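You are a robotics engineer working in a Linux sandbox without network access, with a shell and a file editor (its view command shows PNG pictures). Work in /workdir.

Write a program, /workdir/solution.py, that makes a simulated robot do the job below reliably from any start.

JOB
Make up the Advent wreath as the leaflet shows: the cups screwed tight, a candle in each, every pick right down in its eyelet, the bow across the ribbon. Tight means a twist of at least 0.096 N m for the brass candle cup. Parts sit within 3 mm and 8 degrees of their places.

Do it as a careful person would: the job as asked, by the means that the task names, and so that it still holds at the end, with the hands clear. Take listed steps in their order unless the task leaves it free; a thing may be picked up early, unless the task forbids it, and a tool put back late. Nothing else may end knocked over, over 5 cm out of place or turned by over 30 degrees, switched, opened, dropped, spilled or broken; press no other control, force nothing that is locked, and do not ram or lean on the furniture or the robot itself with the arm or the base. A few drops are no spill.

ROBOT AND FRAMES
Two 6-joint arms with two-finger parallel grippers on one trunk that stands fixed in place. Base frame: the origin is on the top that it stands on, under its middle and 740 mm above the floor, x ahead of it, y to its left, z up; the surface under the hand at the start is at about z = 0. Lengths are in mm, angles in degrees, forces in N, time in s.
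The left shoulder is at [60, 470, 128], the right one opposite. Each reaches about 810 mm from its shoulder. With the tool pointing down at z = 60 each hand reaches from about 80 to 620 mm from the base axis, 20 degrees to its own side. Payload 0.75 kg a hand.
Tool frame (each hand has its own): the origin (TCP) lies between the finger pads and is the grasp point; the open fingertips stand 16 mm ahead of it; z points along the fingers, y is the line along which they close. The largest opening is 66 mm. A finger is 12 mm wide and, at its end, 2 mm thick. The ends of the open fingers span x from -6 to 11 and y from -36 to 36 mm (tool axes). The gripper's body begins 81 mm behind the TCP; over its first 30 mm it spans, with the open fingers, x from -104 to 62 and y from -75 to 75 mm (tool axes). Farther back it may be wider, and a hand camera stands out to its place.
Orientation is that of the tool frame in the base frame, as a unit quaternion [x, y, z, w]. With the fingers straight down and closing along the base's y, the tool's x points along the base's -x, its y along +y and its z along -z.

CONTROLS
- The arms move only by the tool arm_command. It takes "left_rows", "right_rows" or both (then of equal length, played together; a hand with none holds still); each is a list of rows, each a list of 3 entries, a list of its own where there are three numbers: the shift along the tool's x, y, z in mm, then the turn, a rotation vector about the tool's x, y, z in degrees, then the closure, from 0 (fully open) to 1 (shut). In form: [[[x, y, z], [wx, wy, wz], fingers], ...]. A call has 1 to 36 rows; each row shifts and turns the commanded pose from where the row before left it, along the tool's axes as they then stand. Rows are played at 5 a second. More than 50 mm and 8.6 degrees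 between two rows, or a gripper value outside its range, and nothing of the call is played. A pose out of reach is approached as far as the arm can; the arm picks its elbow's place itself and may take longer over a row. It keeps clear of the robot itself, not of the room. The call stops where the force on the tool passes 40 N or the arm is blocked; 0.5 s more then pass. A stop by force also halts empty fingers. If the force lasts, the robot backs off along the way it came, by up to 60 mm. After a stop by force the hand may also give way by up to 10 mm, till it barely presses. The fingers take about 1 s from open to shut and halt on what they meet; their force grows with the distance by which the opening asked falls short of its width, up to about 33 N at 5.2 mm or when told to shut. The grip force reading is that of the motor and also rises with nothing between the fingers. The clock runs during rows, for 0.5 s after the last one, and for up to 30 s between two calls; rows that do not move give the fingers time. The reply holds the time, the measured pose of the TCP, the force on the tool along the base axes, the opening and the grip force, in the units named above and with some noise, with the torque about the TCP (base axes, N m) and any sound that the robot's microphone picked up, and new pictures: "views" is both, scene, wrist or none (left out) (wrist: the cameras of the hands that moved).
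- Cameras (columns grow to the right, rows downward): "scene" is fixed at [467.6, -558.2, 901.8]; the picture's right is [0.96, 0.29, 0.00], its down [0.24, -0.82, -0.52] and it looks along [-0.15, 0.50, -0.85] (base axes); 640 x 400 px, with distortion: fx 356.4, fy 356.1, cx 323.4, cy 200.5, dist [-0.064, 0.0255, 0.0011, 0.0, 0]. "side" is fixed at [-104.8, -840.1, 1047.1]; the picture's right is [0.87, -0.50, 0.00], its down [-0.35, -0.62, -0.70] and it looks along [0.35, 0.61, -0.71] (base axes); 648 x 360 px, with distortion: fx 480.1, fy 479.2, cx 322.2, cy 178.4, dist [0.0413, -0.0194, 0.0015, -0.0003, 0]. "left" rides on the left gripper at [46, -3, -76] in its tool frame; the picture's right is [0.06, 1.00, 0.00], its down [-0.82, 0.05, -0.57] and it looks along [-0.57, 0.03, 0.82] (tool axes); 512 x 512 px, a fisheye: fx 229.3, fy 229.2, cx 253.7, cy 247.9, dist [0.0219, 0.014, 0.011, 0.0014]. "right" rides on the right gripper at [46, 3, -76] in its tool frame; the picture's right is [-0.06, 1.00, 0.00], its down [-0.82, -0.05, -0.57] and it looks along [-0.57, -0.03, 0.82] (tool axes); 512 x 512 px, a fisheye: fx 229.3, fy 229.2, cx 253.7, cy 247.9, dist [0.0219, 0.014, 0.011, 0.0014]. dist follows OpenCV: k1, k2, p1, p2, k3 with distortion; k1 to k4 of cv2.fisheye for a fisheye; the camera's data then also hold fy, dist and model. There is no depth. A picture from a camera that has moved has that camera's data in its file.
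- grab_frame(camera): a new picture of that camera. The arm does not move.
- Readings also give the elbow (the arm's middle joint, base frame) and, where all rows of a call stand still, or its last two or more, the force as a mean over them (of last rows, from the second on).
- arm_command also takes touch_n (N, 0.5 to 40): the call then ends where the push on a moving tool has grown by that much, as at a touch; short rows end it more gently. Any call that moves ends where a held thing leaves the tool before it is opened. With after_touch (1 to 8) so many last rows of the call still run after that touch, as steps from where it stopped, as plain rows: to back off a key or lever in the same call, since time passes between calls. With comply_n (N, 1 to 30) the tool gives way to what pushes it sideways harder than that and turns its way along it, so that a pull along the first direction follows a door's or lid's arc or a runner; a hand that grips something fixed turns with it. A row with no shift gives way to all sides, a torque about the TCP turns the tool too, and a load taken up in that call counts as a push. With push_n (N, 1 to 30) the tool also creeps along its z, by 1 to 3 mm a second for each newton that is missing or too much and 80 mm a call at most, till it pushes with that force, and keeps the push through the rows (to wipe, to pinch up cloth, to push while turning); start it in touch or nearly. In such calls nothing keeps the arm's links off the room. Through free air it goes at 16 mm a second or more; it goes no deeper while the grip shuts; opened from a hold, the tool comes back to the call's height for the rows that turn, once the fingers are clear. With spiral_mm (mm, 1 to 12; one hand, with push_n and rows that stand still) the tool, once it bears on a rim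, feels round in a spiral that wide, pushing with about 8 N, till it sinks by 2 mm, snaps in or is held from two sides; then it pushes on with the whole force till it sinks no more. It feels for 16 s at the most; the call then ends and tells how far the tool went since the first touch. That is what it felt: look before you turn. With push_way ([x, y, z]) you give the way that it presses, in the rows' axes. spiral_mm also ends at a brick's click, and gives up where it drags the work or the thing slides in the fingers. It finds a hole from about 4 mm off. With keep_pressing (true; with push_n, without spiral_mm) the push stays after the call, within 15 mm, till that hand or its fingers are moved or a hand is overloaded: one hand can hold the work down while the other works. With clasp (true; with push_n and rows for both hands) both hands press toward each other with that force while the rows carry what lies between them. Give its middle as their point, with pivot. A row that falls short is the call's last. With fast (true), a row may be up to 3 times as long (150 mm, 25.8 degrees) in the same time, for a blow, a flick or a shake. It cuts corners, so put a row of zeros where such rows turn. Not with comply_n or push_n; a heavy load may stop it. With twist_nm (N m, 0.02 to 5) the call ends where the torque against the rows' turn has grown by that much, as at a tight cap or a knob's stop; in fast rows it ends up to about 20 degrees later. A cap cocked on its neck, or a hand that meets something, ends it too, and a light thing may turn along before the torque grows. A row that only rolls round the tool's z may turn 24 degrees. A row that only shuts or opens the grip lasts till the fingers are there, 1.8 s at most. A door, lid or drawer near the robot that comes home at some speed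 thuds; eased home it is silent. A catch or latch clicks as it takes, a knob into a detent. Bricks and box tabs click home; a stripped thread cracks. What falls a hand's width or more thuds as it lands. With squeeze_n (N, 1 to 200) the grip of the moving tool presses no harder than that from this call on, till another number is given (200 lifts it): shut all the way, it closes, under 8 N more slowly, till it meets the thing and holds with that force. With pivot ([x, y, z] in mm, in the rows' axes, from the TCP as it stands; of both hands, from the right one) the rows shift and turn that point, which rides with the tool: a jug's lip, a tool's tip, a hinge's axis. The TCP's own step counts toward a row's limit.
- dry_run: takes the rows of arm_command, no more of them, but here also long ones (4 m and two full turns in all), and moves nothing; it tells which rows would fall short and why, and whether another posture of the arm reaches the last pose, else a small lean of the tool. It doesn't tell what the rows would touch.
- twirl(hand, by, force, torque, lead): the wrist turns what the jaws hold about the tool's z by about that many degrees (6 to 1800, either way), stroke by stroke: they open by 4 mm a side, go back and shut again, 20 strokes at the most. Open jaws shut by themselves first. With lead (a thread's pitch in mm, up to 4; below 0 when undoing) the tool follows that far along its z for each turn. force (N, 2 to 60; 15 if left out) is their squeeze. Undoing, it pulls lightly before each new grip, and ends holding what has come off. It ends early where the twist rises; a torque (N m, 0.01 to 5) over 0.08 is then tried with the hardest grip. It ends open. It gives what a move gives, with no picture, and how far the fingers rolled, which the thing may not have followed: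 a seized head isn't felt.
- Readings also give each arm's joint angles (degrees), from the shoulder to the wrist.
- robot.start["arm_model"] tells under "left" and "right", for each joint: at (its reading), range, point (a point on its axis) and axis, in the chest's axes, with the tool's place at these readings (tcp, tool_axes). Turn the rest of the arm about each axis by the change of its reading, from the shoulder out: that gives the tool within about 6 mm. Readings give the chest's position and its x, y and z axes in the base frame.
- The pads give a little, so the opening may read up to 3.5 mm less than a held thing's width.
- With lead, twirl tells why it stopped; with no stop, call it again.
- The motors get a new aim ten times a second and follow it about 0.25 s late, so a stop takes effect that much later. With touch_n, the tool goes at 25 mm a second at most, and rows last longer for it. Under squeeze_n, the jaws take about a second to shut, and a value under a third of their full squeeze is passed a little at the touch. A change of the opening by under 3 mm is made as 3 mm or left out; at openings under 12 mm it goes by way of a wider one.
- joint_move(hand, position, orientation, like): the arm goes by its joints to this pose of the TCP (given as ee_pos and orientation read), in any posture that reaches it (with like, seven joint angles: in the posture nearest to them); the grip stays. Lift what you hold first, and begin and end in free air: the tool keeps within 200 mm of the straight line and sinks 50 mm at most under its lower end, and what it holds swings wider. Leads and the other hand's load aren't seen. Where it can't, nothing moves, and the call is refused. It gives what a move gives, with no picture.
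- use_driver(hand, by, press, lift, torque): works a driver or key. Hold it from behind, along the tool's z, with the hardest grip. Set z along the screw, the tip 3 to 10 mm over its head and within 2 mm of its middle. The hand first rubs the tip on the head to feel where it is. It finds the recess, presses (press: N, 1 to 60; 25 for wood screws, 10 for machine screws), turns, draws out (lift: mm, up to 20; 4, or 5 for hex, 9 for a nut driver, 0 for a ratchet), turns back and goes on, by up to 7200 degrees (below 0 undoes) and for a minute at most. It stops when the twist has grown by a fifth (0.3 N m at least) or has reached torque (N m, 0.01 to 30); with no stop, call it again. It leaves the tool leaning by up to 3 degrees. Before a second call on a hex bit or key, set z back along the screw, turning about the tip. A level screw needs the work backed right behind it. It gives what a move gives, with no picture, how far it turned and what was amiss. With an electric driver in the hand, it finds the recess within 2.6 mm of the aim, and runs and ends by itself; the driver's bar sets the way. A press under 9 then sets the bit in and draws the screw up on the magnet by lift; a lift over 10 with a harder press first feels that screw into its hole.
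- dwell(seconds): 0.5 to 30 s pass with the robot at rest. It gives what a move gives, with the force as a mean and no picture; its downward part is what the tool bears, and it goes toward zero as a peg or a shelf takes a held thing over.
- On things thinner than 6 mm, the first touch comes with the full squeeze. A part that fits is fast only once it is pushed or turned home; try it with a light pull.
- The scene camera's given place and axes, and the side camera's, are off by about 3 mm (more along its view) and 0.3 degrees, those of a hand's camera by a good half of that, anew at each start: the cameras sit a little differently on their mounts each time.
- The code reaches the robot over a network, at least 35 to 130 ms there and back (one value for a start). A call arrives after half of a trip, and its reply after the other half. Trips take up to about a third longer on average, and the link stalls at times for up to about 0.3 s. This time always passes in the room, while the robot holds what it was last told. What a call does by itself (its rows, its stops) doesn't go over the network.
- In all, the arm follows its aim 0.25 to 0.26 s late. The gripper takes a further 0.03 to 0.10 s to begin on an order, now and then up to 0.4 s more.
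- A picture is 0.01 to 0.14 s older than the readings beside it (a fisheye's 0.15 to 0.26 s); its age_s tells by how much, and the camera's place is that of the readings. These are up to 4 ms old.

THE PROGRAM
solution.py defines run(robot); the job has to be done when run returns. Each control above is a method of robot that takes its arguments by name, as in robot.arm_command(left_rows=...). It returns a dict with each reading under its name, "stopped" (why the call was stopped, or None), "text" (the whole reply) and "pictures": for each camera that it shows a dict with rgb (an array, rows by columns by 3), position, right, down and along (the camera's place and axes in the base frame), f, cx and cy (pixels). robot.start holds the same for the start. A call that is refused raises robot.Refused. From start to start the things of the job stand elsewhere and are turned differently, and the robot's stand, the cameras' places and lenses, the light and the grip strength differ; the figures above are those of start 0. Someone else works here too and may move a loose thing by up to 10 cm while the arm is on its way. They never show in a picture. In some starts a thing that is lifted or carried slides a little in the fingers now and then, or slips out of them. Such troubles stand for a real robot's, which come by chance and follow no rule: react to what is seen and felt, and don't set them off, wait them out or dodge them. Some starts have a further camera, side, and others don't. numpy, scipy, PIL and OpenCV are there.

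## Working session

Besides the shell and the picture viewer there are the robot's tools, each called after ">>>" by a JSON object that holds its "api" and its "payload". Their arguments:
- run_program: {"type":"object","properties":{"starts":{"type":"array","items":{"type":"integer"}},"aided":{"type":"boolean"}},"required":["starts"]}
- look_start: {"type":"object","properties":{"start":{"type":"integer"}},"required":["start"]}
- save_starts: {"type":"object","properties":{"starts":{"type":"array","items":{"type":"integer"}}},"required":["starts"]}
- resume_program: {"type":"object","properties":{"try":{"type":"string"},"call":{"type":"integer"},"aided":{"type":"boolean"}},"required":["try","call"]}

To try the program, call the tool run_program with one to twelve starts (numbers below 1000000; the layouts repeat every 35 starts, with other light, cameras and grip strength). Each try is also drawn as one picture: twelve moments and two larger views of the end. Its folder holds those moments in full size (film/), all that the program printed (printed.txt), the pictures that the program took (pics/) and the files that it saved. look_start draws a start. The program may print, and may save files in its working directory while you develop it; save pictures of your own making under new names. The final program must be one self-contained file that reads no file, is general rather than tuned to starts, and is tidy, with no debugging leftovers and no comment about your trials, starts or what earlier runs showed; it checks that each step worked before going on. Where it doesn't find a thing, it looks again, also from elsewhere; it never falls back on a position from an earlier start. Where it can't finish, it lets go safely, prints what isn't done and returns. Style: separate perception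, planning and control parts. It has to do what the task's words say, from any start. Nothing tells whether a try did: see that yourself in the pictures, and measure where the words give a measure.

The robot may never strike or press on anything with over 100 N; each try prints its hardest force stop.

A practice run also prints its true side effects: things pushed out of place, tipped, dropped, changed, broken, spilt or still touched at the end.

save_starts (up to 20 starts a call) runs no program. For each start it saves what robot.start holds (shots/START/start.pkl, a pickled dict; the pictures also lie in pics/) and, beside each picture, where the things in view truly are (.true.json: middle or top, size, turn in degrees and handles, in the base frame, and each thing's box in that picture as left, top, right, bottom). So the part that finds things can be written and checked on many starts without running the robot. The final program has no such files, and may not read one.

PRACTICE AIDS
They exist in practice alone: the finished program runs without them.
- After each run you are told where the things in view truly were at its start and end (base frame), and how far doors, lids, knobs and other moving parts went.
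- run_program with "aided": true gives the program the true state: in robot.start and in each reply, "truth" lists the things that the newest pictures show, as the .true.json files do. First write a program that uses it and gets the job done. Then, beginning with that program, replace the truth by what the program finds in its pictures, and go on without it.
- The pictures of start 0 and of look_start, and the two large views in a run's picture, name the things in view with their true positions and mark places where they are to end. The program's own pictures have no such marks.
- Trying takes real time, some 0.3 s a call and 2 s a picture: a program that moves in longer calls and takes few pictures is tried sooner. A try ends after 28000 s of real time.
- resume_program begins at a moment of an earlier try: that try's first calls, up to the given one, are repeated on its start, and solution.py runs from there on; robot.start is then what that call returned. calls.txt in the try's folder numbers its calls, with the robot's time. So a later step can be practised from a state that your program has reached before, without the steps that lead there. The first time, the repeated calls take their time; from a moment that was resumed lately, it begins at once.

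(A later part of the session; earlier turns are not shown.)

```bash
cd /workdir && cat src/p30_view.py src/p40_parts.py
```

```text
# ======================================================================================
# Perception: pictures
# ======================================================================================

def ramp(values, middle, width):
    return np.clip((values - middle) / width, -1, 1)


def blur(image, sigma):
    return cv2.GaussianBlur(image, (0, 0), sigma)


class View:
    """A hand camera's picture with the arm's state at that moment."""

    def __init__(self, kin, picture, reading, opening, balance):
        self.kin, self.reading, self.opening = kin, reading, opening
        self.torques = kin.weight_torques(reading)
        self.rgb = blur(picture["rgb"].astype(np.float32), 0.7) * balance
        logs = np.log(self.rgb + 8)
        self.warmth, self.yellowness = logs[..., 0] - logs[..., 1], logs[..., 1] - logs[..., 2]
        self.maps = {}
        self.update()

    def camera(self, errors=None):
        return self.kin.forward(self.reading + self.kin.joint_errors(self.torques, errors)) @ self.kin.mount(errors)

    def update(self):
        """Take up the arm's latest calibration."""
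        self._set_pose(self.camera(), with_fingers=True)

    def _set_pose(self, pose, with_fingers):
        self.pose, self.maps = pose, {}
        self.seen = np.zeros(self.warmth.shape, np.float32)
        cv2.circle(self.seen, np.int32(self.kin.lens.centre), 250, 1, -1)
        self.seen[410:] = 0
        if with_fingers:
            self.hide_fingers(pose @ inverse(self.kin.mount()), self.opening)

    def of_load(self, kind):
        """The same view in the tool frame. The fingers only hide what is wider than their opening."""
        view = copy.copy(self)
        view._set_pose(self.kin.mount(), with_fingers=kind in (CUP, BOW))
        return view

    def hide_fingers(self, tool, opening):
        for body, side in itertools.product(FINGER, (1, -1)):
            points = np.concatenate([np.linspace(a, b, 4) for a, b in itertools.combinations(body, 2)])
            self._hide_hull(np.int32(np.round(self.project(place(tool, (points + Y * opening / 2) * (1, side, 1))))))

    def hide(self, part):
        pixels = np.int32(np.round(self.project(place(part.pose, part.kind.corners))))
        for piece, _ in part.kind.pieces:
            self._hide_hull(pixels[piece])

    def _hide_hull(self, pixels):
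        hull = cv2.convexHull(pixels)
        cv2.fillConvexPoly(self.seen, hull, 0)
        cv2.polylines(self.seen, [hull], True, 0, 5)

    def project(self, points, pose=None):
        pose = self.pose if pose is None else pose
        return self.kin.lens.pixels((np.asarray(points) - pose[:3, 3]) @ pose[:3, :3])

    def rays(self, pixels):
        return self.kin.lens.rays(pixels) @ self.pose[:3, :3].T

    def on_plane(self, pixels, z):
        rays = self.rays(pixels)
        return self.pose[:3, 3] + rays * ((z - self.pose[2, 3]) / np.minimum(rays[..., 2:], -1e-3))

    def evidence(self, surface):
        """For each pixel, from -1 to 1, how much it looks like that surface; 0 where hidden."""
        if surface not in self.maps:
            self.maps[surface] = np.float32(self._likeness(surface) * self.seen)
        return self.maps[surface]

    def _likeness(self, surface):
        warmth, yellowness = self.warmth, self.yellowness
        if surface == "fitting":
            return ramp(warmth, -0.08, 0.14)
        if surface == "fir":
            return ramp(-warmth, 0.12, 0.1)
        if surface == "mat":
            return np.minimum(ramp(-warmth, 0.01, 0.03), ramp(-yellowness, 0.02, 0.03))
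        if surface == "table":
            return np.minimum.reduce([ramp(warmth, 0.04, 0.03), ramp(-warmth, -0.22, 0.03), ramp(-yellowness, -0.2, 0.03)])
        if surface == "wood":
            wood = np.minimum.reduce([ramp(yellowness, 0.19, 0.03), ramp(-yellowness, -0.6, 0.05), ramp(warmth, 0.03, 0.03)])
            return np.maximum(wood, np.minimum(ramp(warmth, 0.2, 0.03), 0))
        if surface == "stem":
            return np.minimum(ramp(yellowness - warmth, 0.2, 0.12), ramp(-warmth, 0.02, 0.04))
        if surface == "red":
            score = ramp(warmth - 1.5 * np.maximum(yellowness, -0.03), 0.28, 0.14)
            score = np.maximum(score, np.minimum(ramp(self.rgb[..., 0], 200, 25), ramp(-yellowness, -0.03, 0.03)).clip(-1, 0))
        elif surface == "gold":
            score = np.minimum(ramp(yellowness, 0.58, 0.12), ramp(warmth, 0.0, 0.06))
        else:
            warmth, hue = blur(warmth, 1), blur(warmth - yellowness, 1)
            brown = np.minimum.reduce([ramp(warmth, 0.17, 0.05), ramp(hue, -0.04, 0.04), ramp(-hue, -0.2, 0.06)])
            return cv2.morphologyEx(brown, cv2.MORPH_OPEN, np.ones((5, 5)))
        return cv2.morphologyEx(score, cv2.MORPH_CLOSE, np.ones((3, 3)))

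    def sample(self, image, pixels):
        pixels = pixels.astype(np.float32)
        return cv2.remap(image, pixels[..., 0], pixels[..., 1], cv2.INTER_LINEAR)

    def from_above(self, image, middle, cells, size, z):
        """The image laid onto a level plane: a grid of x (rows) by y (columns) round the middle."""
        steps = np.arange(-cells, cells + 1) * size
        x, y = np.meshgrid(middle[0] + steps, middle[1] + steps, indexing="ij")
        return self.sample(image, self.project(np.stack([x, y, np.full_like(x, z)], -1)))


def white_balance(rgb):
    """Gains that give the blue-grey work mat its usual colour."""
    pixels = blur(rgb.astype(np.float32), 2)[::3, ::3].reshape(-1, 3)
    pixels = pixels[(pixels.min(1) > 60) & (pixels.max(1) < 1.35 * pixels.min(1))]
    blueness = pixels[:, 2] / pixels[:, 0]
    mat = np.median(pixels[blueness > np.percentile(blueness, 95) - 0.06], axis=0)
    return (np.array([0.93, 1.0, 1.08]) * mat[1] / mat).astype(np.float32)


# ======================================================================================
# Perception: the ring
# ======================================================================================

def band_kernel(inside, outside, size):
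    """Filter that answers 1 where a band of radii is positive and the bands round it are negative."""
    cells = int(outside[-1][1] / size) + 1
    radius = np.hypot(*np.mgrid[-cells:cells + 1, -cells:cells + 1]) * size
    within = (radius >= inside[0]) & (radius < inside[1])
    around = sum((radius >= a) & (radius < b) for a, b in outside)
    return (within / within.sum() - around / around.sum()).astype(np.float32) / 2


def find_ring_middle(views):
    """Rough middle of the green ring, or None."""
    middle, cells, size = (350.0, 0.0), 110, 4.0
    green = sum(view.from_above(view.evidence("fir"), middle, cells, size, 40) for view in views) / len(views)
    answer = cv2.filter2D(green, -1, band_kernel((72, 120), ((0, 45), (145, 165)), size), borderType=cv2.BORDER_CONSTANT)
    best = np.unravel_index(answer.argmax(), answer.shape)
    return np.array(middle) + (np.array(best) - cells) * size if answer.max() > 0.15 else None


def match_ring(view, ring, seats, slack, turns, scales=(1.0,)):
    """Best match of the free seats and the ribbon near a guess: score, ring and scale."""
    size = 1.5
    reach, cells = int(slack / size), int((slack + 122 * max(scales)) / size) + 2
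    fittings = view.from_above(view.evidence("fitting"), ring, cells, size, RING_Z)
    answers = []
    for radius in (14, 8):
        answer = np.maximum(cv2.filter2D(fittings, -1, band_kernel((0, radius), ((radius + 1, radius + 5),), size)), 0) ** 2
        answers.append(blur(cv2.dilate(answer, np.ones((3, 3))), 1.2))
    red = 0.4 * cv2.blur(np.maximum(view.from_above(view.evidence("red"), ring, cells, size, RING_Z), 0), (7, 7))
    marks = [(answers[int(k >= 4)], RING_RADIUS, SEAT_ANGLES[k]) for k in seats] + [(red, r, 0.0) for r in (80, 110)]
    best = (-1.0, ring, 1.0)
    for angle, scale in itertools.product(ring[2] + np.asarray(turns), scales):
        total = 0
        for answer, radius, offset in marks:
            i, j = np.round(cells + scale * radius * level(angle + offset)[:2] / size).astype(int)
            total = total + answer[i - reach:i + reach + 1, j - reach:j + reach + 1]
        if total.max() > best[0]:
            shift = (np.array(np.unravel_index(total.argmax(), total.shape)) - reach) * size
            best = (float(total.max()), np.r_[ring[:2] + shift, angle], scale)
    return best


def measure_seat(view, fittings, point, radius):
    """Pixel of the middle of a round fitting that lies within some mm of the point, or None."""
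    spokes = np.array([level(a) for a in np.arange(32) * np.pi / 16])
    radii = radius + np.arange(-4, 4.01, 0.25)
    design = np.column_stack([spokes[:, :2], np.ones(32)])
    point = np.array(point)
    for _ in range(3):
        pixels = view.project(point + spokes[:, None] * radii[None, :, None])
        profiles = view.sample(fittings, pixels)
        sums = np.cumsum(profiles, axis=1)
        last = np.minimum(sums.argmax(1), len(radii) - 2)
        good = (2 * sums.max(1) - sums[:, -1] > 8) & (last > 1) & (last < len(radii) - 3) & (profiles != 0).all(1)
        if good.sum() < 10:
            return None
        before, after = profiles[np.arange(32), last], profiles[np.arange(32), last + 1]
        edges = radii[last] + 0.25 * np.clip(before / np.maximum(before - after, 1e-3), 0, 1) - radius
        weights = good.astype(float)
        for _ in range(6):
            fit = np.linalg.solve((design.T * weights) @ design + np.diag([0.01, 0.01, 0.5]), (design.T * weights) @ edges)
            weights = good / (1 + ((edges - design @ fit) / 0.4) ** 2)
        point[:2] += fit[:2]
    return view.project(point) if weights.sum() > 15 and abs(fit[2]) < 2 else None


def measure_seats(view, ring, seats, scale=1.0):
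    """Pixels of those seats that are seen clearly near the guess."""
    fittings, found = view.evidence("fitting"), {}
    points = seat_points(ring)
    points[:, :2] = ring[:2] + scale * (points[:, :2] - ring[:2])
    for k in seats:
        pixel = measure_seat(view, fittings, points[k], SEAT_RADII[k] * scale)
        if pixel is not None:
            found[k] = pixel
    return found


def calibrate(sightings, ring):
    """Fit the arms' errors and the ring's place to sightings of its seats; returns the ring and the misfit."""
    kins = list({id(view.kin): view.kin for view, _ in sightings}.values())
    count = len(Kinematics.ERROR_SPREAD)

    def misfit(values):
        points = seat_points(values[:3] * (1, 1, DEG))
        errors = {id(kin): values[3 + i * count:3 + (i + 1) * count] * kin.ERROR_SPREAD for i, kin in enumerate(kins)}
        gaps = [view.project(points[list(found)], view.camera(errors[id(view.kin)])) - list(found.values())
                for view, found in sightings]
        return np.r_[np.concatenate(gaps).ravel() / 1.2, values[3:]]

    guess = np.concatenate([ring / (1, 1, DEG)] + [kin.errors / kin.ERROR_SPREAD for kin in kins])
    fit = least_squares(misfit, guess, loss="soft_l1", max_nfev=25, ftol=1e-4, diff_step=None)
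    for i, kin in enumerate(kins):
        kin.errors = fit.x[3 + i * count:3 + (i + 1) * count] * kin.ERROR_SPREAD
    for view, _ in sightings:
        view.update()
    return fit.x[:3] * (1, 1, DEG), 1.2 * float(np.sqrt(np.mean(fit.fun[:-count * len(kins)] ** 2)))




def fit_ring(view, found, ring):
    """The ring's place and its height above the calibrated one, from the seats that one view shows."""
    def misfit(values):
        points = seat_points(ring + values[:3] * (1, 1, DEG)) + UP * values[3]
        return np.r_[(view.project(points[list(found)]) - list(found.values())).ravel() / 0.5, values / (8, 8, 2, 1.5)]

    values = least_squares(misfit, np.zeros(4), loss="soft_l1").x
    return ring + values[:3] * (1, 1, DEG), values[3]

# ======================================================================================
# Perception: the parts
# ======================================================================================

class Window:
    """A square cut-out of a view, as a pinhole camera aimed at a part would see it."""

    FINE = 3

    def __init__(self, view, centre, half, cell):
        self.view, self.cell, self.cells = view, cell, 2 * int(half / cell)
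        self.eye = view.pose[:3, 3]
        self.rotation = axes(centre - self.eye, view.pose[:3, 0])
        self.focal = norm(centre - self.eye) / cell
        steps = (np.arange(2 * self.cells) - self.cells + 0.5) / 2
        u, v = np.meshgrid(steps, steps)
        self.pixels = view.project(self.eye + np.stack([u, v, np.full_like(u, self.focal)], -1) @ self.rotation.T)
        self.seen = self.cut(view.seen)

    def cut(self, image):
        return cv2.resize(self.view.sample(image, self.pixels), (self.cells, self.cells), interpolation=cv2.INTER_AREA)

    def draw(self, kind, pose, floor=-np.inf):
        """Coverage of each cell by the part's body and by its stem. What is below the floor is sunk in."""
        corners = place(pose, kind.corners)
        corners[:, 2] = np.maximum(corners[:, 2], floor)
        corners = (corners - self.eye) @ self.rotation
        flat = (corners[:, :2] * (self.focal / corners[:, 2:]) + self.cells / 2) * self.FINE - 0.5
        flat = np.int32(flat * 16 + 0.5)
        canvas = np.zeros((self.cells * self.FINE, self.cells * self.FINE, 2), np.uint8)
        stem_in_front = pose[:3, 2] @ self.rotation[:, 2] > 0
        for piece, paint in kind.pieces if stem_in_front else kind.pieces[::-1]:
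            cv2.fillConvexPoly(canvas, cv2.convexHull(flat[piece]), paint, cv2.LINE_8, 4)
        return np.float32(cv2.resize(canvas, (self.cells, self.cells), interpolation=cv2.INTER_AREA)) / 255


class Outline:
    """Compares a kind's outline with its colours in some views, and fits its pose to them."""

    def __init__(self, kind, views, centre, cell, slack=12.0):
        self.kind, self.cell = kind, cell
        self.windows = [Window(view, centre, kind.size + slack, cell) for view in views]
        self.targets, self.weights = [], []
        for window in self.windows:
            evidence = np.dstack([window.cut(window.view.evidence(surface)) for surface in (kind.colour, "stem")])
            target = (evidence / np.maximum(window.seen, 0.1)[..., None] + 1) / 2
            fir = blur(np.maximum(window.cut(window.view.evidence("fir")), 0), 7 / cell)
            stem = (0.4 + 0.6 * target[..., 1]) * np.clip(3 - 5 * fir, 0, 1) * kind.has_stem
            self.targets.append(blur(target, 0.8))
            self.weights.append(np.dstack([np.ones_like(stem), stem]) * (window.seen > 0.9)[..., None] * cell)
        self.target, self.weight = (np.concatenate([a.ravel() for a in arrays]) for arrays in (self.targets, self.weights))

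    def coverage(self, pose, floor):
        return np.concatenate([blur(window.draw(self.kind, pose, floor), 0.8).ravel() for window in self.windows])

    def gain(self, pose, floor=-np.inf):
        """Area in mm2 that the part explains at this pose, less the area that it covers wrongly."""
        coverage = self.coverage(pose, floor)
        return float(self.weight ** 2 @ (coverage * (2 * self.target - coverage)))

    def fit(self, pose, prior, spread, floor=-np.inf, rounds=8):
        """Pose that fits best, near the prior within that spread (mm and radians, along the base's axes)."""
        probes = np.diag([0.7 * self.cell] * 3 + [0.7 * self.cell / 20] * 3)
        stiffness = 3.0 * len(self.windows) / np.asarray(spread) ** 2
        for _ in range(rounds):
            coverage = self.coverage(pose, floor)
            slopes = np.array([(self.coverage(nudged(pose, probe), floor) - coverage) * self.weight / probe.sum() for probe in probes])
            step = np.linalg.solve(slopes @ slopes.T + np.diag(stiffness),
                                   slopes @ ((self.target - coverage) * self.weight) + stiffness * difference(pose, prior))
            length = np.abs(step / probes.sum(0)).max()
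            pose = nudged(pose, step * min(1.3, 4 / max(length, 1e-9)))
            if length < 0.1:
                break
        return pose

    def quality(self, pose, floor=-np.inf):
        """From -1 to 1: how well the body's colour fills its outline and ends there."""
        inside, around = np.zeros(2), np.zeros(2)
        reach = np.ones((2 * int(2.5 / self.cell + 0.5) + 1,) * 2)
        for window, target, weight in zip(self.windows, self.targets, self.weights):
            body = window.draw(self.kind, pose, floor)[..., 0]
            near = cv2.dilate(body, reach)
            for total, zone in ((inside, body), (around, cv2.dilate(near, reach) - near)):
                total += (zone * weight[..., 0] * target[..., 0]).sum(), (zone * weight[..., 0]).sum()
        return float(inside[0] / (inside[1] + 20) - around[0] / (around[1] + 20))


def outline_points(view, kind, pose, floor):
    """Points of the part, in its own frame, that lie on its outline in the view, and the outline's normals there."""
    pixels = np.float32(view.project(place(pose, kind.corners)))
    covered = np.zeros_like(view.seen)
    points, normals = [], []
    for piece, _ in kind.pieces:
        hull = piece.start + cv2.convexHull(pixels[piece], returnPoints=False)[:, 0]
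        cv2.fillConvexPoly(covered, np.int32(pixels[hull] * 16), 1, cv2.LINE_8, 4)
        hull = np.r_[hull, hull[0]]
        sides = np.diff(pixels[hull], axis=0)
        way = np.r_[0, np.cumsum(np.linalg.norm(sides, axis=1))]
        stops = np.arange(0.5, way[-1], 1.5)
        points.append(np.column_stack([np.interp(stops, way, column) for column in kind.corners[hull].T]))
        normals.append(unit(sides[np.searchsorted(way, stops) - 1][:, ::-1] * (1, -1)))
    points, normals = np.concatenate(points), np.concatenate(normals)
    beside = view.project(place(pose, points)) + 2 * normals
    free = view.sample(view.seen - covered, beside[None])[0] > 0.7
    free &= place(pose, points)[:, 2] > floor + 1
    return points[free], normals[free]


def find_edges(view, pixels, normals, reach):
    """Distance along each normal to the clearest change of colour, and how far to trust it."""
    steps = np.arange(-2 * reach - 3, 2 * reach + 4) / 2
    profiles = view.sample(view.rgb, pixels[:, None] + normals[:, None] * steps[:, None])
    change = np.linalg.norm(profiles[:, 4:] - profiles[:, :-4], axis=2)
    best = 1 + (change * np.exp(-0.7 * (steps[2:-2] / reach) ** 2))[:, 1:-1].argmax(1)
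    before, peak, after = (change[np.arange(len(best)), best + k] for k in (-1, 0, 1))
    offsets = steps[2:-2][best] + np.clip((after - before) / np.maximum(2 * peak - before - after, 1e-3), -2, 2) / 4
    return offsets, peak ** 2 / (peak ** 2 + 25 ** 2)


def fit_edges(kind, views, pose, prior, spread, floor=-np.inf, wander=0.01):
    """Pose that lays the outline on the pictures' edges, and the share of it that has found one.

    Each picture may be off by about `wander` pixels as a whole.
    """
    probes = np.diag([0.3] * 3 + [0.01] * 3)
    shifts = np.zeros((len(views), 2))
    stiffness = np.r_[1 / np.asarray(spread) ** 2, np.full(shifts.size, wander ** -2)]
    for reach in (5, 5, 4, 3, 3, 2, 2, 2):
        slopes, offsets, trust = [], [], []
        for k, view in enumerate(views):
            points, normals = outline_points(view, kind, pose, floor)
            if len(points):
                pixels = view.project(place(pose, points))
                slope = np.zeros((len(points), len(stiffness)))
                for j, probe in enumerate(probes):
                    slope[:, j] = ((view.project(place(nudged(pose, probe), points)) - pixels) * normals).sum(1) / probe[j]
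                slope[:, 6 + 2 * k:8 + 2 * k] = normals
                for collected, values in zip((slopes, offsets, trust), (slope, *find_edges(view, pixels + shifts[k], normals, reach))):
                    collected.append(values)
        if not slopes:
            return pose, 0.0
        slopes, offsets, trust = map(np.concatenate, (slopes, offsets, trust))
        step, pull = np.zeros(len(stiffness)), stiffness * np.r_[difference(pose, prior), -shifts.ravel()]
        for _ in range(4):
            agreement = 1 / (1 + ((offsets - slopes @ step) / (0.15 * reach ** 1.7)) ** 2)
            weighted = slopes.T * trust * agreement * kind.sharpness
            step = np.linalg.solve(weighted @ slopes + np.diag(stiffness), weighted @ offsets + pull)
        pose, shifts = nudged(pose, step[:6]), shifts + step[6:].reshape(-1, 2)
    return pose, float(agreement @ trust / len(trust))


class Part:
    """A part that has been seen."""

    def __init__(self, kind, pose, quality=1.0):
        self.kind, self.pose, self.quality = kind, pose, quality

    @property
    def middle(self):
        return self.pose[:3, 3]

    @property
    def tip(self):
        return place(self.pose, self.kind.tip)

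    @property
    def tilt(self):
        return between(self.pose[:3, 2], UP)


UPRIGHT = np.r_[20, 20, 20, np.array([0.3, 0.3, 60]) * DEG]
ANY_WAY = np.r_[20, 20, 20, np.array([40, 40, 40]) * DEG]


def views_of(views, point, most):
    """The nearest views that show the point and what is round it."""
    around = point + 12 * np.r_[np.eye(3), -np.eye(3)]
    showing = [view for view in views if view.sample(view.seen, view.project(around)[None]).mean() > 0.6]
    return sorted(showing, key=lambda view: norm(view.pose[:3, 3] - point))[:most]


def recognise(kind, views, point, lying):
    """The best fit of that kind near the point, standing or else lying: the area explained and the part."""
    outline = Outline(kind, views, point, 2.0, slack=18)
    spins = [0.0] if kind.round else np.arange(6) * np.pi / 6
    floor, spread, tries = (-np.inf, ANY_WAY, 6) if lying else (RACK_Z if kind is CANDLE else -np.inf, UPRIGHT, 1)
    if lying:
        tilts = [turn(level(k * 2 * np.pi / count) * tilt * DEG)
                 for tilt, count in ((0, 1), (35, 6), (65, 10), (100, 12), (140, 6), (180, 1)) for k in range(count)]
        guesses = [frame(point, tilt @ turn(UP * spin)) for tilt in tilts for spin in spins]
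    else:
        guesses = [frame(point + UP * lift, turn(UP * spin)) for spin in spins for lift in (-12, 0, 12)]
    guesses.sort(key=lambda guess: -outline.gain(guess, floor))
    fits = [outline.fit(guess, guess, spread, floor, rounds=10) for guess in guesses[:tries]]
    pose = max(fits, key=lambda fit: outline.gain(fit, floor))
    return outline.gain(pose, floor) / len(views), Part(kind, pose, outline.quality(pose, floor))


def coloured_spots(views, colour, middle, reach):
    """Points near the middle where all views agree on that colour, the clearest first."""
    size, cells, heights = 4.0, int(reach / 4.0), (12, 24, 36, 48, 62)
    layers = []
    for z in heights:
        both = [view.from_above(np.dstack([view.evidence(colour), view.seen]), middle, cells, size, z) for view in views]
        evidence, seen = np.moveaxis(sum(both), -1, 0)
        layers.append(evidence / (seen + 0.3) * (seen > 1.5))
    filled = blur(np.dstack(layers), 1.3)
    best = filled.max(2)
    spots = []
    while best.max() > 0.15:
        i, j = np.unravel_index(best.argmax(), best.shape)
        column = np.maximum(filled[i, j] - 0.7 * best[i, j], 0)
        spots.append(np.r_[middle[:2] + (np.array([i, j]) - cells) * size, column @ heights / column.sum()])
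        cv2.circle(best, (int(j), int(i)), 5, 0, -1)
    return spots


def measure(kind, views, guess, spread, floor=-np.inf):
    """The part near a guess of its pose, fitted by its colour and then by its edges."""
    pose = guess
    for cell, slack in ((2.0, 16), (1.0, 4)):
        outline = Outline(kind, views, pose[:3, 3], cell, slack)
        pose = outline.fit(pose, guess, spread, floor)
    pose, _ = fit_edges(kind, views, pose, guess, spread, floor, wander=1.5 if len(views) > 1 else 0.01)
    return Part(kind, pose, outline.quality(pose, floor))


HELD_SPREAD = np.r_[4, 0.7, 4, np.array([6, 12, 6]) * DEG]


def measure_held(view, held):
    """The part between the fingers, in the tool frame."""
    views, kind = [view.of_load(held.kind)], held.kind
    outline = Outline(kind, views, held.middle, 1.0, 10)
    guesses = [nudged(held.pose, np.r_[0, 0, 0, Y * angle * DEG]) for angle in (0, -12, 12, -28, 28)]
    fits = [outline.fit(guess, held.pose, HELD_SPREAD) for guess in guesses]
    pose = max(fits, key=lambda fit: outline.gain(fit) - 3 * norm(difference(fit, held.pose) / HELD_SPREAD) ** 2)
    pose, _ = fit_edges(kind, views, pose, held.pose, HELD_SPREAD)
    return Part(kind, pose, outline.quality(pose))


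def identify(views, point, colour):
    """The likeliest part of that colour near the point, or None."""
    best = (0.0, None)
    for lying in (False, True):
        for kind in [kind for kind in KINDS if kind.colour == colour]:
            gain, part = recognise(kind, views, point, lying)
            lowest = place(part.pose, kind.corners)[:, 2].min()
            if part.quality > 0.45 and -9 < lowest < (25 if kind is CANDLE and not lying else 55):
                best = max(best, (gain * (0.95 if lying else 1) - 12 * lying, part), key=lambda option: option[0])
    return best[1]
```

```bash
cd /workdir && cat src/p50_plan.py src/p60_control.py
```

```text
# ======================================================================================
# Planning: room to move
# ======================================================================================

DOWN = np.diag([-1.0, 1.0, -1.0])

# The hand as balls of x, y, z and radius in the tool frame; a finger's y counts from half the opening.
FINGER_BALLS = np.array([(x, y, z, radius) for z, y, radius, xs in (
    (14, 1.5, 2, (-3.5, 1, 6)), (7, 2.5, 2.5, (-5, 1, 8)), (-2, 4, 3.5, (-7, 1, 9.5)), (-14, 6.5, 5, (-10, 0, 11)),
    (-28, 10, 7.5, (-13, 0, 13)), (-43, 14, 10, (-15, 0, 15)), (-58, 18, 14, (-14, 16))) for x in xs])
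BODY_BALLS = np.array([(x, y, z, 21) for x in (-16, 16) for y in (-62, -31, 0, 31, 62) for z in (-88, -108)]
                      + [(48, 0, -82, 18), (42, 0, -108, 20), (-84, 0, -108, 27), (-50, 0, -125, 25),
                         (0, 0, -140, 38), (0, 0, -175, 38)], float)


def hand_balls(opening, part=None):
    """The hand with what it holds (a part in the tool frame), as balls."""
    finger = FINGER_BALLS + (0, opening / 2, 0, 0)
    balls = [finger, finger * (1, -1, 1, 1), BODY_BALLS]
    if part is not None:
        corners = place(part.pose, part.kind.corners[::len(part.kind.corners) // 40])
        balls.append(np.column_stack([corners, np.zeros(len(corners))]))
    return np.concatenate(balls)


def moved_balls(pose, balls):
    return np.column_stack([place(pose, balls[:, :3]), balls[:, 3]])


def arm_balls(kin, q, balls):
    """The hand's balls and the arm's links in the base frame."""
    tool, _, joints = kin.chain(q)
    links = np.r_[np.linspace(joints[1], joints[2], 5)[3:], np.linspace(joints[2], joints[4], 7)[1:]]
    return np.r_[moved_balls(tool, balls), np.column_stack([links, np.full(len(links), 40)])]


def gap_between(first, second):
    return float((cdist(first[:, :3], second[:, :3]) - first[:, 3:] - second[:, 3]).min())


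class Room:
    """Height map of what the hands must keep clear of."""

    CELL = 3.0
    CELLS = 240
    MIDDLE = np.array([330.0, 0.0])
    REACHES = np.array([0, 3, 6, 9, 12, 18, 27, 39, 54, 69])

    def __init__(self, ring, shoulders):
        steps = np.arange(-self.CELLS, self.CELLS + 1) * self.CELL
        self.x, self.y = np.meshgrid(self.MIDDLE[0] + steps, self.MIDDLE[1] + steps, indexing="ij")
        # The leaflet leans back behind the mat, square to the ring as it was laid out.
        ahead = level(wrap(4 * ring[2]) / 4)
        beyond = (self.x - ring[0]) * ahead[0] + (self.y - ring[1]) * ahead[1] - 145
        aside = (self.y - ring[1]) * ahead[0] - (self.x - ring[0]) * ahead[1]
        self.fixed = np.where((np.abs(aside) < 220) & (beyond > 0), np.minimum(10 + 1.85 * beyond, 290), 0)
        self.fixed[(self.x > 720) | (np.hypot(self.x, self.y) < 55)] = 900
        for shoulder in shoulders:
            self.fixed[np.hypot(self.x - shoulder[0], self.y - shoulder[1]) < 105] = 110
        self.ground = np.full(self.x.shape, MAT_Z)
        self.heights = self.layers = None

    def cells(self, points):
        return tuple(np.clip(np.round((points[..., :2] - self.MIDDLE) / self.CELL).astype(int) + self.CELLS, 0, 2 * self.CELLS).T)

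    def map_ground(self, views):
        """Take the bare table, the mat and the wooden racks from these views."""
        for surface, z, height in (("mat", MAT_Z, MAT_Z), ("table", 0, 0), ("wood", RACK_Z, RACK_Z)):
            both = [view.from_above(np.dstack([view.evidence(surface), view.seen]), self.MIDDLE, self.CELLS, self.CELL, z) for view in views]
            evidence, seen = np.moveaxis(sum(both), -1, 0)
            sure = np.uint8((evidence > 0.1 * seen) & (seen > 1.5))
            sure = cv2.morphologyEx(cv2.morphologyEx(sure, cv2.MORPH_OPEN, np.ones((3, 3))), cv2.MORPH_CLOSE, np.ones((13, 13)))
            self.ground[sure > 0] = height

    def furnish(self, ring, parts):
        """Work out the heights with the ring and these parts in the room."""
        heights = np.maximum(self.fixed, self.ground)
        off_crest = np.abs(np.hypot(self.x - ring[0], self.y - ring[1]) - RING_RADIUS)
        heights = np.float32(np.maximum(heights, np.where(off_crest < 35, RING_Z - 2 - 0.012 * off_crest ** 2, 0)))
        for part in parts:
            corners = place(part.pose, part.kind.corners)
            for piece, _ in part.kind.pieces:
                cover = cv2.fillConvexPoly(np.zeros_like(heights), cv2.convexHull(np.column_stack(self.cells(corners[piece])[::-1]).astype(np.int32)), 1)
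                heights = np.maximum(heights, cover * np.float32(corners[piece][:, 2].max()))
        layers = [heights]
        for step in np.diff(self.REACHES):
            layers.append(cv2.dilate(layers[-1], cv2.getStructuringElement(cv2.MORPH_ELLIPSE, (int(2 * step / self.CELL) + 1,) * 2)))
        self.heights, self.layers = heights, np.dstack(layers)

    def gaps(self, balls):
        """Each ball's distance from the things in the room."""
        above = balls[:, 2:3] - self.layers[self.cells(balls)]
        return np.minimum(above, self.REACHES + 1.5).max(1) - balls[:, 3]


# ======================================================================================
# Planning: grasps
# ======================================================================================

class Grasp:
    """A way to hold a kind of part: the tool's pose in the part's frame."""

    def __init__(self, height, width, reach, lean, spin, cost, passing):
        rotation = turn(UP * spin) @ turn(-Y * lean) @ DOWN
        self.tool = frame(UP * height - rotation @ (1, 0, reach), rotation)
        self.width, self.cost, self.passing = width, cost, passing
        self.family = (height, lean)
        self.opening = min(width + 18, 66)


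def grasp_set(kind, height, width, reach, leans, spins=24, passing=False):
    """Grasps at that height above the tip. A lean above zero lets the camera see the tip; each has its cost."""
    return [Grasp(height + kind.tip[2], width, reach, lean * DEG, k * 2 * np.pi / spins, cost, passing)
            for lean, cost in leans.items() for k in range(spins)]


def head_grasps(kind, height):
    leans = {25: 0.5, 33: 0, 42: 0.3, 52: 1.2, 62: 3, 72: 4, 15: 3, 0: 5, -30: 7, -60: 7, 90: 8, -90: 8, 115: 9, -115: 9}
    return grasp_set(kind, height, 30, 7, leans)


def stem_grasps(kind):
    leans = {sign * lean: cost for lean, cost in ((90, 2), (105, 1), (120, 0.5), (140, 0.5), (160, 1)) for sign in (1, -1)}
    return grasp_set(kind, 7, 6, 10, {**leans, 180: 1}, passing=True)


GRASPS = {
    CUP: grasp_set(CUP, 27, 28, 7, {0: 0.6, 12: 0.2, 24: 0, 35: 0.3, 45: 0.8, 55: 1.5, 65: 3, -20: 2, -40: 4, 78: 5, -78: 6})
    + grasp_set(CUP, 12, 42, 8, {100: 8, -100: 8, 130: 8, -130: 8, 160: 8, -160: 8}, passing=True),
    CONE: head_grasps(CONE, 35) + stem_grasps(CONE),
    GOLD_BAUBLE: head_grasps(GOLD_BAUBLE, 36) + stem_grasps(GOLD_BAUBLE),
    RED_BAUBLE: head_grasps(RED_BAUBLE, 36) + stem_grasps(RED_BAUBLE),
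    BOW: grasp_set(BOW, 28, 15, 9, {0: 0, 10: 0, -10: 0.3, 20: 0.6, -20: 1.2, 30: 3, -30: 4}, spins=2) + stem_grasps(BOW),
    CANDLE: grasp_set(CANDLE, 72, 22, 3, {15: 1, 30: 0.2, 45: 0, 60: 0.2, 75: 0.8, 90: 2, 0: 2, -30: 4})
    + grasp_set(CANDLE, 74, 22, 8, {55: 2.5, 70: 2.5, 90: 3}),
}
# How far the tip sinks below the rim of its seat, and that rim's height.
SEAT_DEPTH = {CUP: 8.0, CONE: 18.0, GOLD_BAUBLE: 18.0, RED_BAUBLE: 18.0, BOW: 18.0, CANDLE: 20.0}
SEAT_RIM = {CUP: 52.0, CONE: 45.0, GOLD_BAUBLE: 45.0, RED_BAUBLE: 45.0, BOW: 45.0, CANDLE: 76.0}


# ======================================================================================
# Planning: postures and routes
# ======================================================================================

class Planner:
    """Finds postures and routes for one arm that keep clear of the room and of the other arm."""

    def __init__(self, room, hand, other):
        self.room, self.hand, self.kin = room, hand, hand.kin
        self.other = arm_balls(other.kin, other.q, other.balls)

    def clearance(self, q, balls):
        balls = arm_balls(self.kin, q, balls)
        return min(float(self.room.gaps(balls).min()), gap_between(balls, self.other))

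    def strain(self, q):
        """How awkward a posture is."""
        bent = (q[3] / (55 * DEG)) ** 2 + (q[5] / (110 * DEG)) ** 2
        return bent + 2 * max(0.0, 1 - self.kin.margin(q) / (15 * DEG)) + 1.5 * (q[4] < 0)

    def judge(self, poses, balls, least=0.0):
        """Cost of going through these tool poses, with the first posture; the cost is infinite if one fails."""
        first, q, strain, gap = None, None, 0.0, np.inf
        for pose in poses:
            last, q = q, self.kin.solve(pose, q)
            if q is None or self.kin.margin(q) < 0 or last is not None and np.abs(q - last).max() > 40 * DEG:
                return np.inf, None
            first = q if first is None else first
            gaps = self.room.gaps(arm_balls(self.kin, q, balls))
            gap = min(gap, gaps[:6 * 7 - 2].min() + 5, gaps[6 * 7 - 2:].min())
            if gaps.min() < least:
                return np.inf, None
            strain = max(strain, self.strain(q))
        return strain + 3 * max(0.0, 1 - gap / 10), first

    def seating(self, held, seat, facing):
        """The best pose of the held part with its tip at the seat's rim, and its cost."""
        kind, best = held.kind, (np.inf, None)
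        balls = hand_balls(GRASPS[kind][0].width + 10)
        for spin in np.arange(24) * np.pi / 12 if kind.round else (facing, facing + np.pi):
            pose = frame(seat - kind.tip, turn(UP * spin))
            tool = pose @ inverse(held.pose)
            cost, _ = self.judge([shifted(tool, UP * lift) for lift in (-SEAT_DEPTH[kind], 25)], balls, least=-1.5)
            best = min(best, (cost, pose), key=lambda option: option[0])
        return best

    def picking(self, part, grasp):
        """Cost of taking the part with that grasp."""
        tool = part.pose @ grasp.tool
        if tool[2, 2] > -0.3:
            return np.inf
        poses = [tool, shifted(tool, -20 * tool[:3, 2]), shifted(tool, -45 * tool[:3, 2]), shifted(tool, 35 * UP)]
        return self.judge(poses, hand_balls(grasp.opening), least=-1.5)[0]

    def best_grasp(self, part, seat, facing):
        """The cost of the cheapest grasp, the grasp, and whether it serves to seat the part."""
        seatings, best = {}, (np.inf, None, False)
        for grasp in sorted(GRASPS[part.kind], key=lambda grasp: grasp.cost):
            cost = grasp.cost + self.picking(part, grasp) if grasp.cost < best[0] else np.inf
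            if cost >= best[0]:
                continue
            if grasp.family not in seatings:
                held = Part(part.kind, inverse(grasp.tool))
                seatings[grasp.family] = np.inf if grasp.passing else self.seating(held, seat, facing)[0]
            direct = seatings[grasp.family] < np.inf
            cost += seatings[grasp.family] if direct else 15 if grasp.passing else 20
            best = min(best, (cost, grasp, direct), key=lambda option: option[0])
        return best

    def viewpoints(self, target, count, seen_from=()):
        """Postures that show the target from directions as far apart as can be."""
        options, mount = [], self.kin.mount()
        outward = level(bearing(target - self.kin.shoulder))
        for azimuth, slope, distance, nod, lean in itertools.product(range(0, 360, 30), (25, 50), (140, 180, 230), (0, 25), (0, 25)):
            way = level(azimuth * DEG) * np.sin(slope * DEG) - UP * np.cos(slope * DEG)
            rotation = turn(cross(outward, UP) * lean * DEG) @ turn(UP * azimuth * DEG) @ turn(-Y * nod * DEG) @ DOWN
            ray = way @ rotation @ mount[:3, :3]
            if abs(ray[0]) > 0.12 and ray[1] > -0.35 or not -0.7 < ray[1] < 0.35:
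                continue
            cost, q = self.judge([frame(target - way * distance - rotation @ mount[:3, 3], rotation)], self.hand.balls, least=18)
            if q is not None:
                line = np.column_stack([target - way * np.arange(24, distance, 8)[:, None], np.zeros(len(np.arange(24, distance, 8)))])
                options.append((0.3 * cost + distance / 100 + 2 * (self.room.gaps(line).min() < 10), way, q))
        chosen, ways = [], list(seen_from)
        while options and len(chosen) < count:
            _, way, q = min(options, key=lambda option: option[0] - 3 * min([between(option[1], w) for w in ways] + [1.2]))
            chosen.append(q)
            ways.append(way)
        return chosen

    def plain_background(self, tool):
        """A posture near that tool pose in which the held part is seen against the bare ground."""
        held, steps = self.hand.held, np.arange(-180, 181, 30)
        eye, tip, middle = place(tool, [self.kin.mount()[:3, 3], held.tip, held.middle])
        shifts = [np.array([x, y, z]) for x in steps for y in steps for z in (25, 50)]
        for shift in sorted(shifts, key=norm):
            rays = [point + shift + unit(point - eye) * np.arange(0, length, 10)[:, None] for point, length in ((tip, 300), (middle, 150))]
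            behind = np.concatenate(rays)
            behind = behind[behind[:, 2] > MAT_Z + 8]
            if np.all(self.room.layers[self.room.cells(behind)][:, 5] < behind[:, 2]):
                _, q = self.judge([shifted(tool, shift)], self.hand.balls, least=14)
                if q is not None:
                    return q
        return self.hand.q

    def _passable(self, start, end, least):
        """Whether the way between two postures is clear; near each end it need be no wider than there."""
        count = int(np.abs(end - start).max() / (1.5 * DEG)) + 2
        shares = np.linspace(0, 1, count)
        length = np.abs((end - start) * (600, 500, 400, 150, 200, 80)).sum()
        for share in sorted(shares, key=lambda share: abs(share - 0.5)):
            needed = min(14.0, least[0] + 0.1 * length * share, least[1] + 0.1 * length * (1 - share))
            if self.clearance(start + (end - start) * share, self.hand.balls) < needed:
                return False
        return True

    def _raised(self, q):
        """The posture itself, then others that are drawn back and up from it."""
        pose = self.kin.forward(q)
        inward = level(bearing(self.kin.shoulder - pose[:3, 3]))
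        shifts = [-45 * pose[:3, 2], 50 * UP, 60 * UP + 50 * inward, 110 * UP, 120 * UP + 90 * inward, 170 * UP + 150 * inward]
        raised = [self.kin.solve(shifted(pose, shift), q) for shift in shifts]
        return [q] + [other for other in raised if other is not None and np.abs(other - q).max() < 70 * DEG]

    def route(self, goal):
        """Postures to pass on the way to the goal, the goal included."""
        ends = [self._raised(self.hand.q), self._raised(goal)]
        least = [[self.clearance(q, self.hand.balls) - 1.5 for q in postures] for postures in ends]
        usable = [[k for k, q in enumerate(postures) if k == 0 or gaps[k] > 12 and self._passable(postures[0], q, (gaps[0], gaps[k]))]
                  for postures, gaps in zip(ends, least)]
        for i, j in sorted(itertools.product(*usable), key=sum):
            if self._passable(ends[0][i], ends[1][j], (least[0][i], least[1][j])):
                return [ends[0][i]] * (i > 0) + [ends[1][j]] * (j > 0) + [goal]
        middle = self.hand.rest_posture
        for i, j in sorted(itertools.product(*usable), key=sum):
            if self._passable(ends[0][i], middle, (least[0][i], 14)) and self._passable(middle, ends[1][j], (14, least[1][j])):
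                return [ends[0][i]] * (i > 0) + [middle] + [ends[1][j]] * (j > 0) + [goal]
        raise Trouble(f"the {self.hand.name} arm finds no free way")
# ======================================================================================
# Control
# ======================================================================================

class Trouble(Exception):
    """A step did not work."""


class Hand:
    """Moves one arm through true poses, making up for its encoder errors and its joints' friction.

    A joint only follows once its command leads by the width of a dead band. That width and the
    command's bias are tracked for each joint and are added to every row.
    """

    OPEN = 66.0
    STIFFNESS = np.array([43.0, 290.0, 300.0, 10.0, 37.0, 10.4])  # N m per radian
    DEAD_BAND = np.array([0.31, 0.26, 0.53, 0.13, 0.13, 0.3]) * DEG
    LEAST_STEP = np.array([0.05, 0.05, 0.06, 0.15, 0.1, 0.3]) * DEG
    DEAD_BAND_PER_LOAD = np.array([0, 0.07, 0, 0, 0, 0]) * DEG

    def __init__(self, robot, name):
        self.robot, self.name = robot, name
        self.kin = Kinematics(robot.start, name)
        self.closure = 0.0
        self.held = None
        side = np.sign(self.kin.shoulder[1])
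        self.rest_posture = self.kin.solve(frame((290, 380 * side, 230), axes(-UP, (-1, 0.4 * side, 0))))
        self.read(robot.start)
        self.lead = np.column_stack([np.zeros(6), self.DEAD_BAND])
        self.lead_spread = np.tile(np.diag([0.3 * DEG, 0.06 * DEG]) ** 2, (6, 1, 1))
        self.lose_aim()

    def read(self, reply):
        angles = np.radians(reply[self.name + "_joint angles"])[Kinematics.JOINTS]
        gap = np.array(reply[self.name + "_ee_pos"]) - self.kin.forward(angles)[:3, 3]
        angles[:3] += np.clip(np.linalg.lstsq(self.kin.jacobian(angles)[:3, :3], gap, rcond=0.05)[0], -0.05 * DEG, 0.05 * DEG)
        self.reading = angles
        self.torques = self.kin.weight_torques(angles)
        self.opening = reply[self.name + "_opening"]
        self.force = np.array(reply.get(self.name + "_mean force", reply[self.name + "_force"]))
        self.reply = reply

    @property
    def q(self):
        return self.reading + self.kin.joint_errors(self.torques)

    @property
    def pose(self):
        return self.kin.forward(self.q)

    @property
    def balls(self):
        return hand_balls(self.opening, self.held)

    @property
    def load(self):
        """The held part in the base frame."""
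        return Part(self.held.kind, self.pose @ self.held.pose)

    def _rows(self, aims):
        """Rows that lead the commanded pose through these joint angles."""
        rows, last, before = [], self.kin.forward(self.aim), self.aim
        for aim in aims:
            whole = difference(last, self.kin.forward(aim))
            parts = int(max(norm(whole[:3]) / 46, norm(whole[3:]) / (8.2 * DEG))) + 1
            for k in range(1, parts + 1):
                angles = before + (aim - before) * k / parts
                pose = self.kin.forward(angles)
                step = inverse(last) @ pose
                rows.append((angles, [step[:3, 3].tolist(), (turn_vector(step[:3, :3]) / DEG).tolist(), self.closure]))
                last = pose
            before = aim
        return rows

    def command(self, aims, **options):
        """Play the aims."""
        rows = self._rows(aims)
        for first in range(0, len(rows), 36):
            batch = rows[first:first + 36]
            self.read(self.robot.arm_command(**{self.name + "_rows": [row for _, row in batch]}, **options))
            self.aim = batch[-1][0]
            if self.reply["stopped"]:
                self.lose_aim()
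                raise Trouble(f"the {self.name} arm stopped: {self.reply['stopped']}")

    def lose_aim(self):
        """Take up the command again from the readings, after a call that has changed it."""
        self.aim = self.reading - self.torques / self.STIFFNESS
        self.heading = np.zeros(6)
        self.lead[:, 0] = 0
        self.lead_spread[:, 0, :] = self.lead_spread[:, :, 0] = 0
        self.lead_spread[:, 0, 0] = (0.5 * DEG) ** 2

    def renew_aim(self):
        """In free air: set the command to a known pose where the hand is."""
        self.lose_aim()
        self._joint_move(self.aim)

    def _joint_move(self, aim):
        pose = self.kin.forward(aim)
        self.read(self.robot.joint_move(hand=self.name, position=pose[:3, 3].tolist(), like=np.insert(aim / DEG, 2, 0).tolist(),
                                        orientation=Rotation.from_matrix(pose[:3, :3]).as_quat().tolist()))
        self.aim = aim
        if self.reply["stopped"]:
            self.lose_aim()
            raise Trouble(f"the {self.name} arm stopped: {self.reply['stopped']}")

    def _lead(self, torques):
        """How far the command must lead the joints, under their weight and in their present heading."""
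        width = self.lead[:, 1] + self.DEAD_BAND_PER_LOAD * np.abs(torques)
        return self.lead[:, 0] - torques / self.STIFFNESS + self.heading * width

    def follow(self, path, free=True, rest=1, push=None, **options):
        """Go through a list of true joint angles, adding a push if given. In free air the leads are measured."""
        start = last = self.reading
        aims, self.heading = [], np.zeros(6)
        for q in path:
            torques = self.kin.weight_torques(q)
            target = q - self.kin.joint_errors(torques)
            moving = np.abs(target - last) > self.LEAST_STEP
            self.heading, last = np.where(moving, np.sign(target - last), self.heading), np.where(moving, target, last)
            aims.append(last + self._lead(torques))
            if push is not None:
                aims[-1] += self.kin.jacobian(q)[:3].T @ push / 1000 / self.STIFFNESS
        self.command(aims + aims[-1:] * rest, **options)
        if free:
            self._learn(start)

    def go(self, postures):
        """Go from posture to posture, straight in joint space. Rows cannot lead through a straight wrist."""
        path, last = [], self.q
        for posture in postures:
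            if last[4] * posture[4] < 0 or min(abs(last[4]), abs(posture[4])) < 10 * DEG:
                if path:
                    self.follow(path, free=False, rest=0)
                torques = self.kin.weight_torques(posture)
                self.heading, path = np.sign(posture - last), []
                self._joint_move(posture - self.kin.joint_errors(torques) + self._lead(torques))
            else:
                path += self.arc(last, posture)
            last = posture
        self.follow(path or [last], rest=2)

    def _learn(self, start):
        travel = min(norm(self.reading - start), 1.0)
        surprises = self.aim - self.reading - self._lead(self.torques)
        for j, surprise in enumerate(surprises):
            spread = self.lead_spread[j]
            spread += np.diag([0.12 * DEG, 0.004 * DEG]) ** 2 + np.diag([0.15 * DEG, 0.02 * DEG]) ** 2 * travel
            h = np.array([1.0, self.heading[j]])
            if abs(self.reading[j] - start[j]) > 0.07 * DEG and self.heading[j] or surprise * self.heading[j] > 0:
                gain = spread @ h / (h @ spread @ h + (0.05 * DEG) ** 2)
                self.lead[j] += gain * surprise
                self.lead[j, 1] = np.clip(self.lead[j, 1], 0.5 * self.DEAD_BAND[j], 2 * self.DEAD_BAND[j])
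                spread -= np.outer(gain, h @ spread)

    def line(self, goal, step=25.0):
        """Joint angles along a straight line to the goal."""
        start, q, path = self.pose, self.q, []
        whole = difference(start, goal)
        count = int(max(norm(whole[:3]) / step, norm(whole[3:]) / (7 * DEG))) + 1
        for k in range(1, count + 1):
            q = self.kin.solve(nudged(start, whole * k / count), q)
            if q is None:
                raise Trouble(f"the {self.name} arm cannot reach that far")
            path.append(q)
        return path

    def arc(self, start, goal, step=35.0):
        """Joint angles along a straight line in joint space."""
        length = sum(norm(a[:3, 3] - b[:3, 3]) for a, b in itertools.pairwise(
            [self.kin.forward(start + (goal - start) * k / 4) for k in range(5)]))
        count = int(max(length / step, np.abs(goal - start).max() / (7 * DEG))) + 1
        return [start + (goal - start) * k / count for k in range(1, count + 1)]

    def settle(self, goal, within=0.7, tries=3):
        """Correct until the tool is at the goal; returns the distance left."""
        for _ in range(tries):
            gap = difference(self.pose, goal)
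            if norm(gap[:3]) < within and norm(gap[3:]) < 0.6 * DEG:
                break
            self.follow(self.line(goal))
        return norm(difference(self.pose, goal)[:3])

    def look(self):
        """Stand still and return the hand camera's picture."""
        self.follow([self.q], free=False, rest=0, views="wrist")
        return self.reply["pictures"][self.name]

    def grip(self, opening, rows=1, **options):
        self.closure = float(np.clip(1 - opening / self.OPEN, 0, 1))
        self.follow([self.q] * rows, free=False, rest=0, **options)
        return self.opening
```

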